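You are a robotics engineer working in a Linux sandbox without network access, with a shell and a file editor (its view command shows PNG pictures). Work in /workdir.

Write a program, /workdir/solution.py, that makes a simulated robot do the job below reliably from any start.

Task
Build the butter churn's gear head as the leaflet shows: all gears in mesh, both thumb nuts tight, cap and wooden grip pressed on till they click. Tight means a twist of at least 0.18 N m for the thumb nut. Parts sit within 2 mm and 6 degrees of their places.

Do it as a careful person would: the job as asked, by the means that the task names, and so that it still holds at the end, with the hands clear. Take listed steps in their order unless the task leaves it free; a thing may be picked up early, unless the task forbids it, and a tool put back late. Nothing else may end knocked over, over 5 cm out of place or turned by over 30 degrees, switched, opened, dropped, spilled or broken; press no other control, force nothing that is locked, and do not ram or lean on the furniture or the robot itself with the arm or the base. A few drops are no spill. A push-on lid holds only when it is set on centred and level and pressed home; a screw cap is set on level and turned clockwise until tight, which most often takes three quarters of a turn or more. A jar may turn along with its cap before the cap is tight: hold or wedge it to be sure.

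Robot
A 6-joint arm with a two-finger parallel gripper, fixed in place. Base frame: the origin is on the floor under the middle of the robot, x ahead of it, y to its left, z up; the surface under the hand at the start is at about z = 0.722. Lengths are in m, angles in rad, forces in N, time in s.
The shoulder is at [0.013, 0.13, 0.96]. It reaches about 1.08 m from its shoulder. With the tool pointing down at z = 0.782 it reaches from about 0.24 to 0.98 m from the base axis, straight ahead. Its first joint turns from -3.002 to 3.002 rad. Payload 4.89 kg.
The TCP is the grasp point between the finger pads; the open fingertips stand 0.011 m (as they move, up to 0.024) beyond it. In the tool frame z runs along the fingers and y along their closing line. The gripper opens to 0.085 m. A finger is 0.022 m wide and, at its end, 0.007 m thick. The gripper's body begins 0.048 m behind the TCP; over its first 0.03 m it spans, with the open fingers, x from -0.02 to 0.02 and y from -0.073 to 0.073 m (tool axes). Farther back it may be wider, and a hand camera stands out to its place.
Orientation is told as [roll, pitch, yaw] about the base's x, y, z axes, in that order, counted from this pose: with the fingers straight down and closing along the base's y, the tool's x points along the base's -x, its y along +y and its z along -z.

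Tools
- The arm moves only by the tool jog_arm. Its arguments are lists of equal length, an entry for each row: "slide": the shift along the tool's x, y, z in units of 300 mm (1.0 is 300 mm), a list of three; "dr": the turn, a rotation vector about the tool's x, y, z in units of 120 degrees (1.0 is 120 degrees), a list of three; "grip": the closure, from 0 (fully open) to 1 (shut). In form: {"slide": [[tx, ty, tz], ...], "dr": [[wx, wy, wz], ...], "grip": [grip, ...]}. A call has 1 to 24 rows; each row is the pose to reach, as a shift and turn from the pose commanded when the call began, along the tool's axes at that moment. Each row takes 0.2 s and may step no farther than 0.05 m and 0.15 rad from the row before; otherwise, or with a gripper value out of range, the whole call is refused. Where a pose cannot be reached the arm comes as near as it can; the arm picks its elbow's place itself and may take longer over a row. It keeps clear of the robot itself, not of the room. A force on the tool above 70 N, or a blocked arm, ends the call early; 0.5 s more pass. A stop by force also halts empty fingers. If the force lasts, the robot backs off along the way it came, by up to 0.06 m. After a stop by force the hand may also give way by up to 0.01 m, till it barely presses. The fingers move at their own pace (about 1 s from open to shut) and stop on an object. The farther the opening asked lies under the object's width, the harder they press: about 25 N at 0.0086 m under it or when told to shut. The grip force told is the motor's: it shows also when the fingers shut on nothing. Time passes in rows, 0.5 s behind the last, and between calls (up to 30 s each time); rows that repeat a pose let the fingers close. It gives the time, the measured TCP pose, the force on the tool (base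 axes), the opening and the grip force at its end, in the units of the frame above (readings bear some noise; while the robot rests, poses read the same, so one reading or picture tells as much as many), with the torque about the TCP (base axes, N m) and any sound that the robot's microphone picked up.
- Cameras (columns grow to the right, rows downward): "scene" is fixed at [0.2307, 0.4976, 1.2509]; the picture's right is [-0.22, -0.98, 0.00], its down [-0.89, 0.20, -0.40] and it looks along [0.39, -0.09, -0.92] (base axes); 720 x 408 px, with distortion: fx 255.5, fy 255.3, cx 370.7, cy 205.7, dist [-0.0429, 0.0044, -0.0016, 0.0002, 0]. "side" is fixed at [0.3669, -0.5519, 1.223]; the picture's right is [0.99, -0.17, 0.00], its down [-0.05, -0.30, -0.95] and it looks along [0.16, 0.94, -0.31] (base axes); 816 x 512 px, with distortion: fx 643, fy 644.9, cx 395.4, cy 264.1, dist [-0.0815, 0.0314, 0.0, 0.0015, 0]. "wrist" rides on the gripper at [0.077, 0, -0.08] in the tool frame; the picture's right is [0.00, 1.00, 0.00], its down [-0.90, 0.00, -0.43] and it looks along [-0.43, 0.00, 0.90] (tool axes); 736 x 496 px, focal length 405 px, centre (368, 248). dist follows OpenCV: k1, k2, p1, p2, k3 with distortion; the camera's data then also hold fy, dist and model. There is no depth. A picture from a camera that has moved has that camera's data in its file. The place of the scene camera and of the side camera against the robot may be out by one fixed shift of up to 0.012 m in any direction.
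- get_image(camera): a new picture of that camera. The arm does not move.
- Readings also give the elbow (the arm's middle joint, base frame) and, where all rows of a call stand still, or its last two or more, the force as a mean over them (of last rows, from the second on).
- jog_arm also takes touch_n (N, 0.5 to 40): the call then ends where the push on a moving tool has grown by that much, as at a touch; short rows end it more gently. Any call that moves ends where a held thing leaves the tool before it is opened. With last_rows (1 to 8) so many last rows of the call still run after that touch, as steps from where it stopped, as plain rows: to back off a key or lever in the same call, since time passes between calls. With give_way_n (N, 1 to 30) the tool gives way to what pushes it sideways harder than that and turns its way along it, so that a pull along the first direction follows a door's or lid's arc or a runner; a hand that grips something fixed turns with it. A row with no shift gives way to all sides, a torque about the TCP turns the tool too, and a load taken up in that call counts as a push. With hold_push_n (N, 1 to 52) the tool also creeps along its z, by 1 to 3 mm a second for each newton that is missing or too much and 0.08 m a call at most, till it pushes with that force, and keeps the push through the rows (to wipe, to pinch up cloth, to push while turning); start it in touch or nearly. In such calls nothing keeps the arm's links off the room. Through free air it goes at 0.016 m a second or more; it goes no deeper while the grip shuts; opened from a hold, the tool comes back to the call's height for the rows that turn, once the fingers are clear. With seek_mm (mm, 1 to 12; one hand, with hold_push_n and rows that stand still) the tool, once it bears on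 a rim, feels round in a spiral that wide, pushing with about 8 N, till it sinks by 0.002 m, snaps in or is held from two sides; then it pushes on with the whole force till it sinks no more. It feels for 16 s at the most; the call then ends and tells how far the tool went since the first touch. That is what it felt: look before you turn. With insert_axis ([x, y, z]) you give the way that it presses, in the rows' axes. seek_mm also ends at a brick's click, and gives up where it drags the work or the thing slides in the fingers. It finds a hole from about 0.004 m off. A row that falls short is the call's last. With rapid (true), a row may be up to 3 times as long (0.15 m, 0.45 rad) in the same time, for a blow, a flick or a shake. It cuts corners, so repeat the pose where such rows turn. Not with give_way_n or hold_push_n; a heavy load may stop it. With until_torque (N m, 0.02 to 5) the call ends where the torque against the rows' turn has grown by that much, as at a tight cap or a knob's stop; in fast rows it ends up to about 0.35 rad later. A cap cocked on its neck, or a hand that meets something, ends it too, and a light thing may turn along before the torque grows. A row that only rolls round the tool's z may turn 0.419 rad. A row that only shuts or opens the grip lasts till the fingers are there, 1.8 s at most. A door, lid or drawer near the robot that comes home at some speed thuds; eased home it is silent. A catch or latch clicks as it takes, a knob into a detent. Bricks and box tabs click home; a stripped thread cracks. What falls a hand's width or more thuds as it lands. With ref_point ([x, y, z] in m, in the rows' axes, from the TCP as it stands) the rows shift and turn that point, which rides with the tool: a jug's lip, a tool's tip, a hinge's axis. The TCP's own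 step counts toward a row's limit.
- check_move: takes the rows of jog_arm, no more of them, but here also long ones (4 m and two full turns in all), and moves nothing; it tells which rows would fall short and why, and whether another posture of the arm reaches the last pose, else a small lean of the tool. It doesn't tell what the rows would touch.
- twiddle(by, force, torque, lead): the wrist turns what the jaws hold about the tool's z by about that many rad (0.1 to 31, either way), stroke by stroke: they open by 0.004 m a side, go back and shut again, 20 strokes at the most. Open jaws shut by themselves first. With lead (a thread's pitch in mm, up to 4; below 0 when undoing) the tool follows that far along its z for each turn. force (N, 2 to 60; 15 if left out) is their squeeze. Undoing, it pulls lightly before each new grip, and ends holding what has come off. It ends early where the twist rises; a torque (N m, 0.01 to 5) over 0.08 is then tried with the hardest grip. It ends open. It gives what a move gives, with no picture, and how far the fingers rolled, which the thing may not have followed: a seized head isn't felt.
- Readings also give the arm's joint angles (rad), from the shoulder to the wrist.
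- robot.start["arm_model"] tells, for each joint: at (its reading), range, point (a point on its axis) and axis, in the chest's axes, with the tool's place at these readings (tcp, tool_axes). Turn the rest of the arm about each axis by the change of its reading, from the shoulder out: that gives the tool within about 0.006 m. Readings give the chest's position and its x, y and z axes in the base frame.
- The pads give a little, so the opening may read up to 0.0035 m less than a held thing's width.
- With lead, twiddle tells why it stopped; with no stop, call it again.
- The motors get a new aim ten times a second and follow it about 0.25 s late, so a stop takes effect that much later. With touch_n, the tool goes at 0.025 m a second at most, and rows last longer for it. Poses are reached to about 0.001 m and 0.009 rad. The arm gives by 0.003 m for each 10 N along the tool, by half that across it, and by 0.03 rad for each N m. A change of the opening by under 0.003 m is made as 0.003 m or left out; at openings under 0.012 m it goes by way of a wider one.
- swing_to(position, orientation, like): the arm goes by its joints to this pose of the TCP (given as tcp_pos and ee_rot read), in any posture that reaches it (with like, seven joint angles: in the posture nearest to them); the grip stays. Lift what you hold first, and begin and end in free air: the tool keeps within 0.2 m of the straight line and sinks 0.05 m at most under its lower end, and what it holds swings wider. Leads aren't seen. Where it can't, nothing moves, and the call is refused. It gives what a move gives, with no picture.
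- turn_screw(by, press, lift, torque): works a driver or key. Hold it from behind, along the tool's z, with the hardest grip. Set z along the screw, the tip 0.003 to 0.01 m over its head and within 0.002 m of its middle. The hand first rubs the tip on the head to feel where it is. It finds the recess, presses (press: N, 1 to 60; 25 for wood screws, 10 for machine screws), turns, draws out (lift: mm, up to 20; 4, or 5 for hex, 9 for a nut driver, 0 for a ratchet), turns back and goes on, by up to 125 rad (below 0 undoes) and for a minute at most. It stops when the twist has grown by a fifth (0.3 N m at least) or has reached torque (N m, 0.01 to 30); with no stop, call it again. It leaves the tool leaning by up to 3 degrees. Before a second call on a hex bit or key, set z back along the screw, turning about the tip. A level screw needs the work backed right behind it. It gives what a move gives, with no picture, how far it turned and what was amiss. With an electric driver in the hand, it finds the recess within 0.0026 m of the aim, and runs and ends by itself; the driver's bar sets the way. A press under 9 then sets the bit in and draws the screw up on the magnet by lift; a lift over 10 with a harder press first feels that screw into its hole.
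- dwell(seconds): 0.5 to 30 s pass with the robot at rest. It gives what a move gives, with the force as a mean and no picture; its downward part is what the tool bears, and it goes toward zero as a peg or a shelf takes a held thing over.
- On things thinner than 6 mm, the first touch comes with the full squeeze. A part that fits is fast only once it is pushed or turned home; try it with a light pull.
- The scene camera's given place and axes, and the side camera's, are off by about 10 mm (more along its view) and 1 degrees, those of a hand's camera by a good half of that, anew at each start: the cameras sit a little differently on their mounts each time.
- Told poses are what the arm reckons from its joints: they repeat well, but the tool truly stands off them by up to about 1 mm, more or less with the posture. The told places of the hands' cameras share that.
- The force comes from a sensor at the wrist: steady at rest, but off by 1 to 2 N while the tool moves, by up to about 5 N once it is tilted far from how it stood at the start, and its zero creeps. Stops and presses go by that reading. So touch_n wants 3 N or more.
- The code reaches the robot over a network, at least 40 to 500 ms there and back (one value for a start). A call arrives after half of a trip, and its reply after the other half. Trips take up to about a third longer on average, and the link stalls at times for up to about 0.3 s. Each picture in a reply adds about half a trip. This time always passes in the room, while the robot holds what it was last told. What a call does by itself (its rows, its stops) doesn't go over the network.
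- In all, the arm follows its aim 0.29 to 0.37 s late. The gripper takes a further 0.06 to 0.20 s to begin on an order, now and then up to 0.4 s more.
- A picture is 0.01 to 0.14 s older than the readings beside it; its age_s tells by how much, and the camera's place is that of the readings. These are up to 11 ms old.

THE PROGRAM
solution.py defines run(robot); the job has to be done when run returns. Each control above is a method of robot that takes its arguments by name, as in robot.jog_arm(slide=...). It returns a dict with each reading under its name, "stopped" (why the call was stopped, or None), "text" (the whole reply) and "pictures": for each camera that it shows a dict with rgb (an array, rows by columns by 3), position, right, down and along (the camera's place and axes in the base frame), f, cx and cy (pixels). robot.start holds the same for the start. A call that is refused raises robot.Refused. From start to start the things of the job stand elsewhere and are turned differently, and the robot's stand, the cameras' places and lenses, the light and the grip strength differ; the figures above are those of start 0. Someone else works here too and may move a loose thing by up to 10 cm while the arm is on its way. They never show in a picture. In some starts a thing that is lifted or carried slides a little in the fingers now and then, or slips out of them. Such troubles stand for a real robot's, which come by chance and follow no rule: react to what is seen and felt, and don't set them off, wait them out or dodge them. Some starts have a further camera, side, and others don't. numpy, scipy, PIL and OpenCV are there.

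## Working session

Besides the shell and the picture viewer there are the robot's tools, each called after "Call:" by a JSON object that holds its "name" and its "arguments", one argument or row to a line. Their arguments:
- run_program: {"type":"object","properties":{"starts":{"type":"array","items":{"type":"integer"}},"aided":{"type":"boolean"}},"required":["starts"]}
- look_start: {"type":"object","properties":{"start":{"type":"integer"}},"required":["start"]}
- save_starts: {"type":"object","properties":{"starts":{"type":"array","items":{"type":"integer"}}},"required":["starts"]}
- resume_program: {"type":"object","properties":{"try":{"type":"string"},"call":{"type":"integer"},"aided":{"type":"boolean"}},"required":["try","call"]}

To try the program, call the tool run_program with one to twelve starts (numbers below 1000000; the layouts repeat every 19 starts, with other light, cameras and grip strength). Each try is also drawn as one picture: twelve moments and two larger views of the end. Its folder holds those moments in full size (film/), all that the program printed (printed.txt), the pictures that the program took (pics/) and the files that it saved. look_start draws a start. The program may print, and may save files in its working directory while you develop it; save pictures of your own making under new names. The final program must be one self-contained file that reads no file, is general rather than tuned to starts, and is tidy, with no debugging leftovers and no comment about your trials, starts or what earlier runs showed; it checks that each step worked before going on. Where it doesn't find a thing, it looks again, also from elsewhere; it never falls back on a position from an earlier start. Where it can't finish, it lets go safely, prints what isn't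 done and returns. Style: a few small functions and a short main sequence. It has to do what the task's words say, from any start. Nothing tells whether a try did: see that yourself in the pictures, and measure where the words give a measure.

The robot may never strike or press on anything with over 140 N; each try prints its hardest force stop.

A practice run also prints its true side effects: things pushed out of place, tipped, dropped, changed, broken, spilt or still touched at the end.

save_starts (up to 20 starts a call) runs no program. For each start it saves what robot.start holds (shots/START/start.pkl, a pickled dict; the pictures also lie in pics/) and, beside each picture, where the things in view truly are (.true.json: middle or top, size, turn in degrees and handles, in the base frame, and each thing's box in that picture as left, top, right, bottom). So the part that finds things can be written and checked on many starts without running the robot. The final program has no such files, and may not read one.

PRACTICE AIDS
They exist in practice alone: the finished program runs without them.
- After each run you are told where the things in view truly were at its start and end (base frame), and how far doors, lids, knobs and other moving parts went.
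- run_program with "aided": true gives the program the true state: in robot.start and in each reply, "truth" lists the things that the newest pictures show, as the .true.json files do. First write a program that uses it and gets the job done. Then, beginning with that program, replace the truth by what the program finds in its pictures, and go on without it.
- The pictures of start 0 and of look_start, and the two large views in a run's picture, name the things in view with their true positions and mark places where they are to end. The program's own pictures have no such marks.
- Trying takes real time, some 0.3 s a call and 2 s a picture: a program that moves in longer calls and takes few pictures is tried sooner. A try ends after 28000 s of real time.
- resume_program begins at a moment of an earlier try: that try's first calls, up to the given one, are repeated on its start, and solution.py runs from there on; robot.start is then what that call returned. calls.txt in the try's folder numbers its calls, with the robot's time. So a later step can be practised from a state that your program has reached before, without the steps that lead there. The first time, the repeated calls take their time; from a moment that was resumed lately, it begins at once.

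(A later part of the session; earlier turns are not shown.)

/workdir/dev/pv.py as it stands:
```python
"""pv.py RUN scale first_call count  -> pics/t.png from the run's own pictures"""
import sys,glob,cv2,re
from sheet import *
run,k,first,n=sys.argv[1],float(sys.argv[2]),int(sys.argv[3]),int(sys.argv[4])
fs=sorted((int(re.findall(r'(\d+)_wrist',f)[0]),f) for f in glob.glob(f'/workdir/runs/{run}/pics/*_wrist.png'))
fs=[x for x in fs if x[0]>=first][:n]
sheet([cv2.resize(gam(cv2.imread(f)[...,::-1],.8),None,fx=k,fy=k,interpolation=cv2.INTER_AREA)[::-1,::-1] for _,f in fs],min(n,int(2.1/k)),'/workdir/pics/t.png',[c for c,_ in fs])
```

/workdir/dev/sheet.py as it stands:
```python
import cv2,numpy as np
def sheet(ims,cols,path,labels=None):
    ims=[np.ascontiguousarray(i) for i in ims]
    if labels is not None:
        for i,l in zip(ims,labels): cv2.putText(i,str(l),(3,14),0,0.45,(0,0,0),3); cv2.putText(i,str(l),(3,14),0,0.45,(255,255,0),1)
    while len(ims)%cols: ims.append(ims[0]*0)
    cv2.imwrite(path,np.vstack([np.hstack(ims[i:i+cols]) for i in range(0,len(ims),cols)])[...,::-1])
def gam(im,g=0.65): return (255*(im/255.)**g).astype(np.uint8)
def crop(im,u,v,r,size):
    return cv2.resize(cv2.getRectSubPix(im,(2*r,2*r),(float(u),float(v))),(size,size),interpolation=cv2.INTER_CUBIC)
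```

View /workdir/pics/t.png

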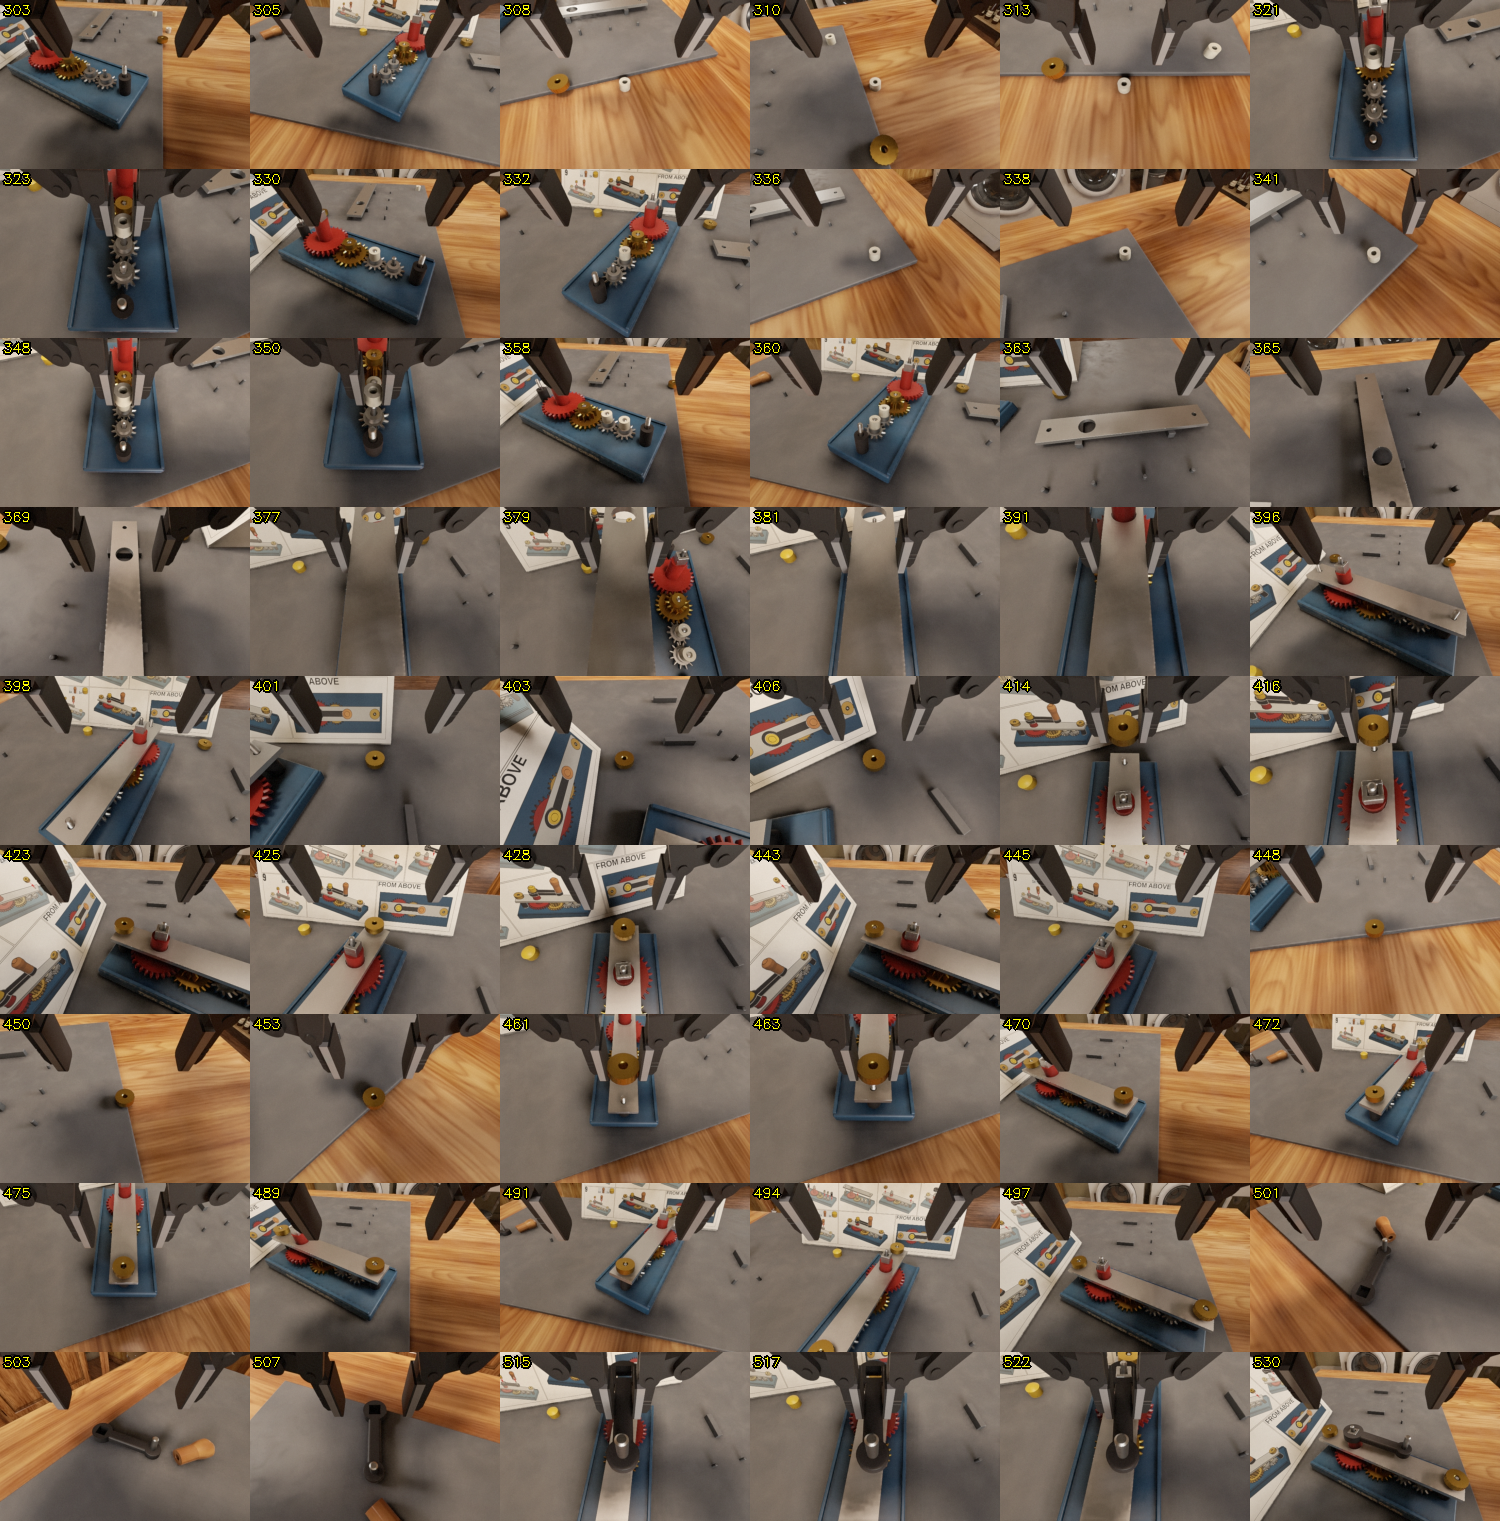

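```bash
cd /workdir; ./py dev/pv.py 050_start1032 0.42 530 40; sed -n '490,560p' runs/050_start1032/calls.txt | tr '\n' ';'
```

```text
490 1383.3 s jog_arm;491 1385.2 s jog_arm;492 1387.0 s jog_arm;493 1388.6 s jog_arm;494 1390.5 s jog_arm;495 1392.7 s jog_arm;496 1396.3 s jog_arm;497 1396.5 s get_image;498 1401.2 s jog_arm;499 1401.3 s get_image;500 1414.6 s jog_arm;501 1418.4 s jog_arm;502 1419.5 s jog_arm;503 1419.7 s get_image;504 1423.9 s jog_arm;505 1425.1 s jog_arm;506 1425.2 s get_image;507 1434.1 s jog_arm;508 1435.2 s jog_arm;509 1437.0 s jog_arm;510 1437.1 s get_image;511 1438.6 s jog_arm;512 1439.8 s jog_arm;513 1441.9 s jog_arm;514 1443.5 s jog_arm;515 1445.5 s jog_arm;516 1451.1 s jog_arm;517 1452.8 s jog_arm;518 1452.9 s get_image;519 1454.3 s jog_arm;520 1459.9 s jog_arm;521 1460.0 s get_image;522 1464.3 s jog_arm;523 1465.5 s jog_arm;524 1465.6 s get_image;525 1482.3 s jog_arm;526 1483.4 s jog_arm;527 1488.8 s jog_arm;528 1490.1 s jog_arm;529 1492.1 s jog_arm;530 1493.8 s jog_arm;531 1496.3 s jog_arm;532 1500.7 s jog_arm;533 1501.9 s jog_arm;534 1502.0 s get_image;535 1506.3 s jog_arm;536 1506.4 s get_image;537 1518.6 s jog_arm;538 1520.8 s jog_arm;539 1521.9 s jog_arm;540 1522.0 s get_image;541 1526.7 s jog_arm;542 1526.8 s get_image;543 1532.1 s jog_arm;544 1535.1 s jog_arm;545 1535.2 s get_image;546 1539.5 s jog_arm;547 1539.7 s get_image;548 1544.1 s jog_arm;549 1545.3 s jog_arm;550 1547.0 s jog_arm;551 1547.1 s get_image;552 1548.6 s jog_arm;553 1549.7 s jog_arm;554 1551.9 s jog_arm;555 1554.0 s jog_arm;556 1556.0 s jog_arm;557 1559.2 s jog_arm;558 1560.4 s jog_arm;559 1560.5 s get_image;560 1563.4 s jog_arm;
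```

View /workdir/pics/t.png

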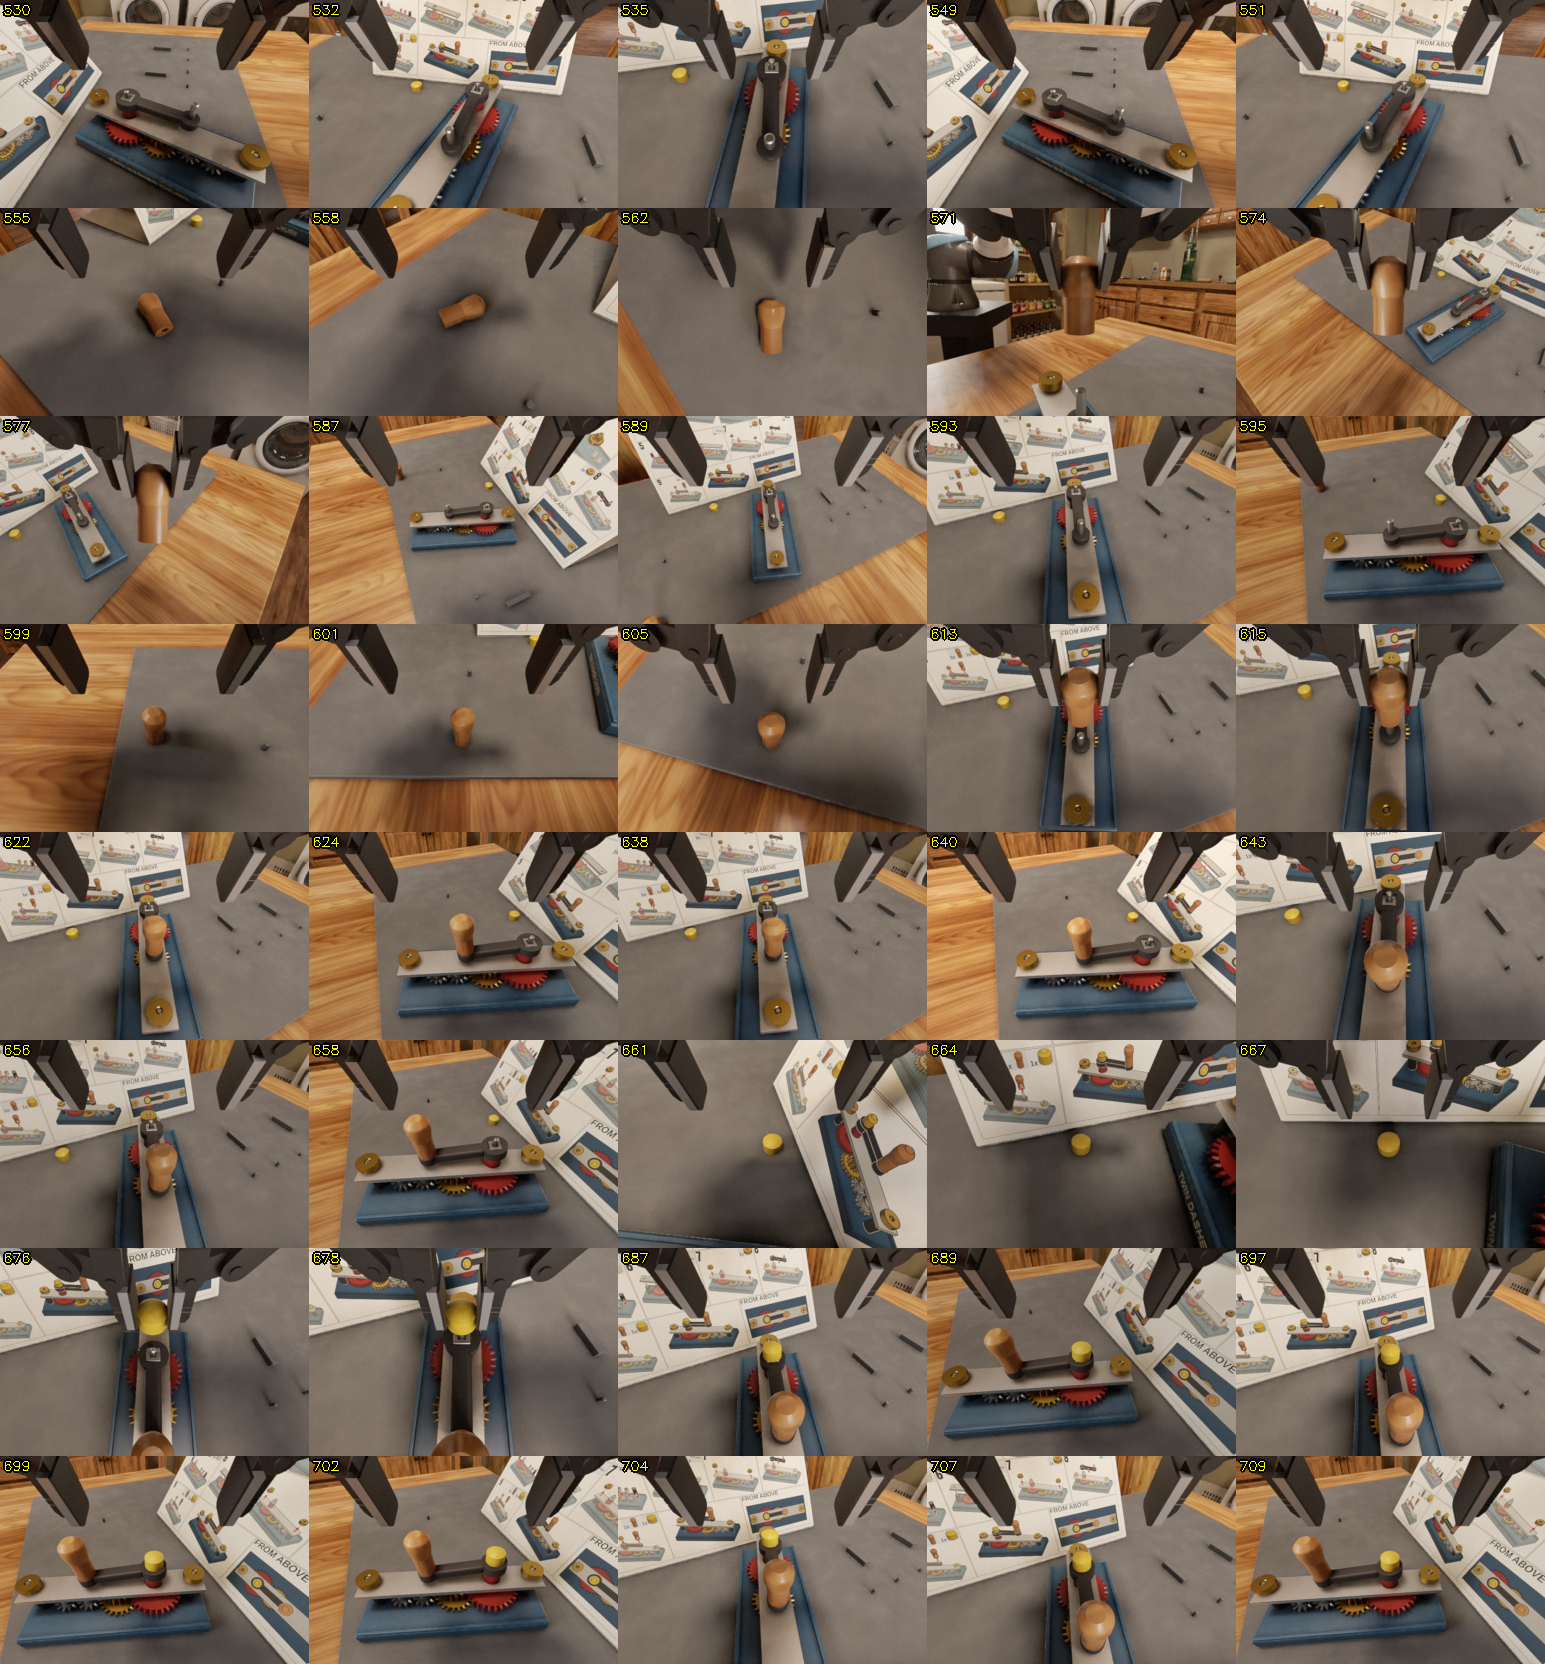

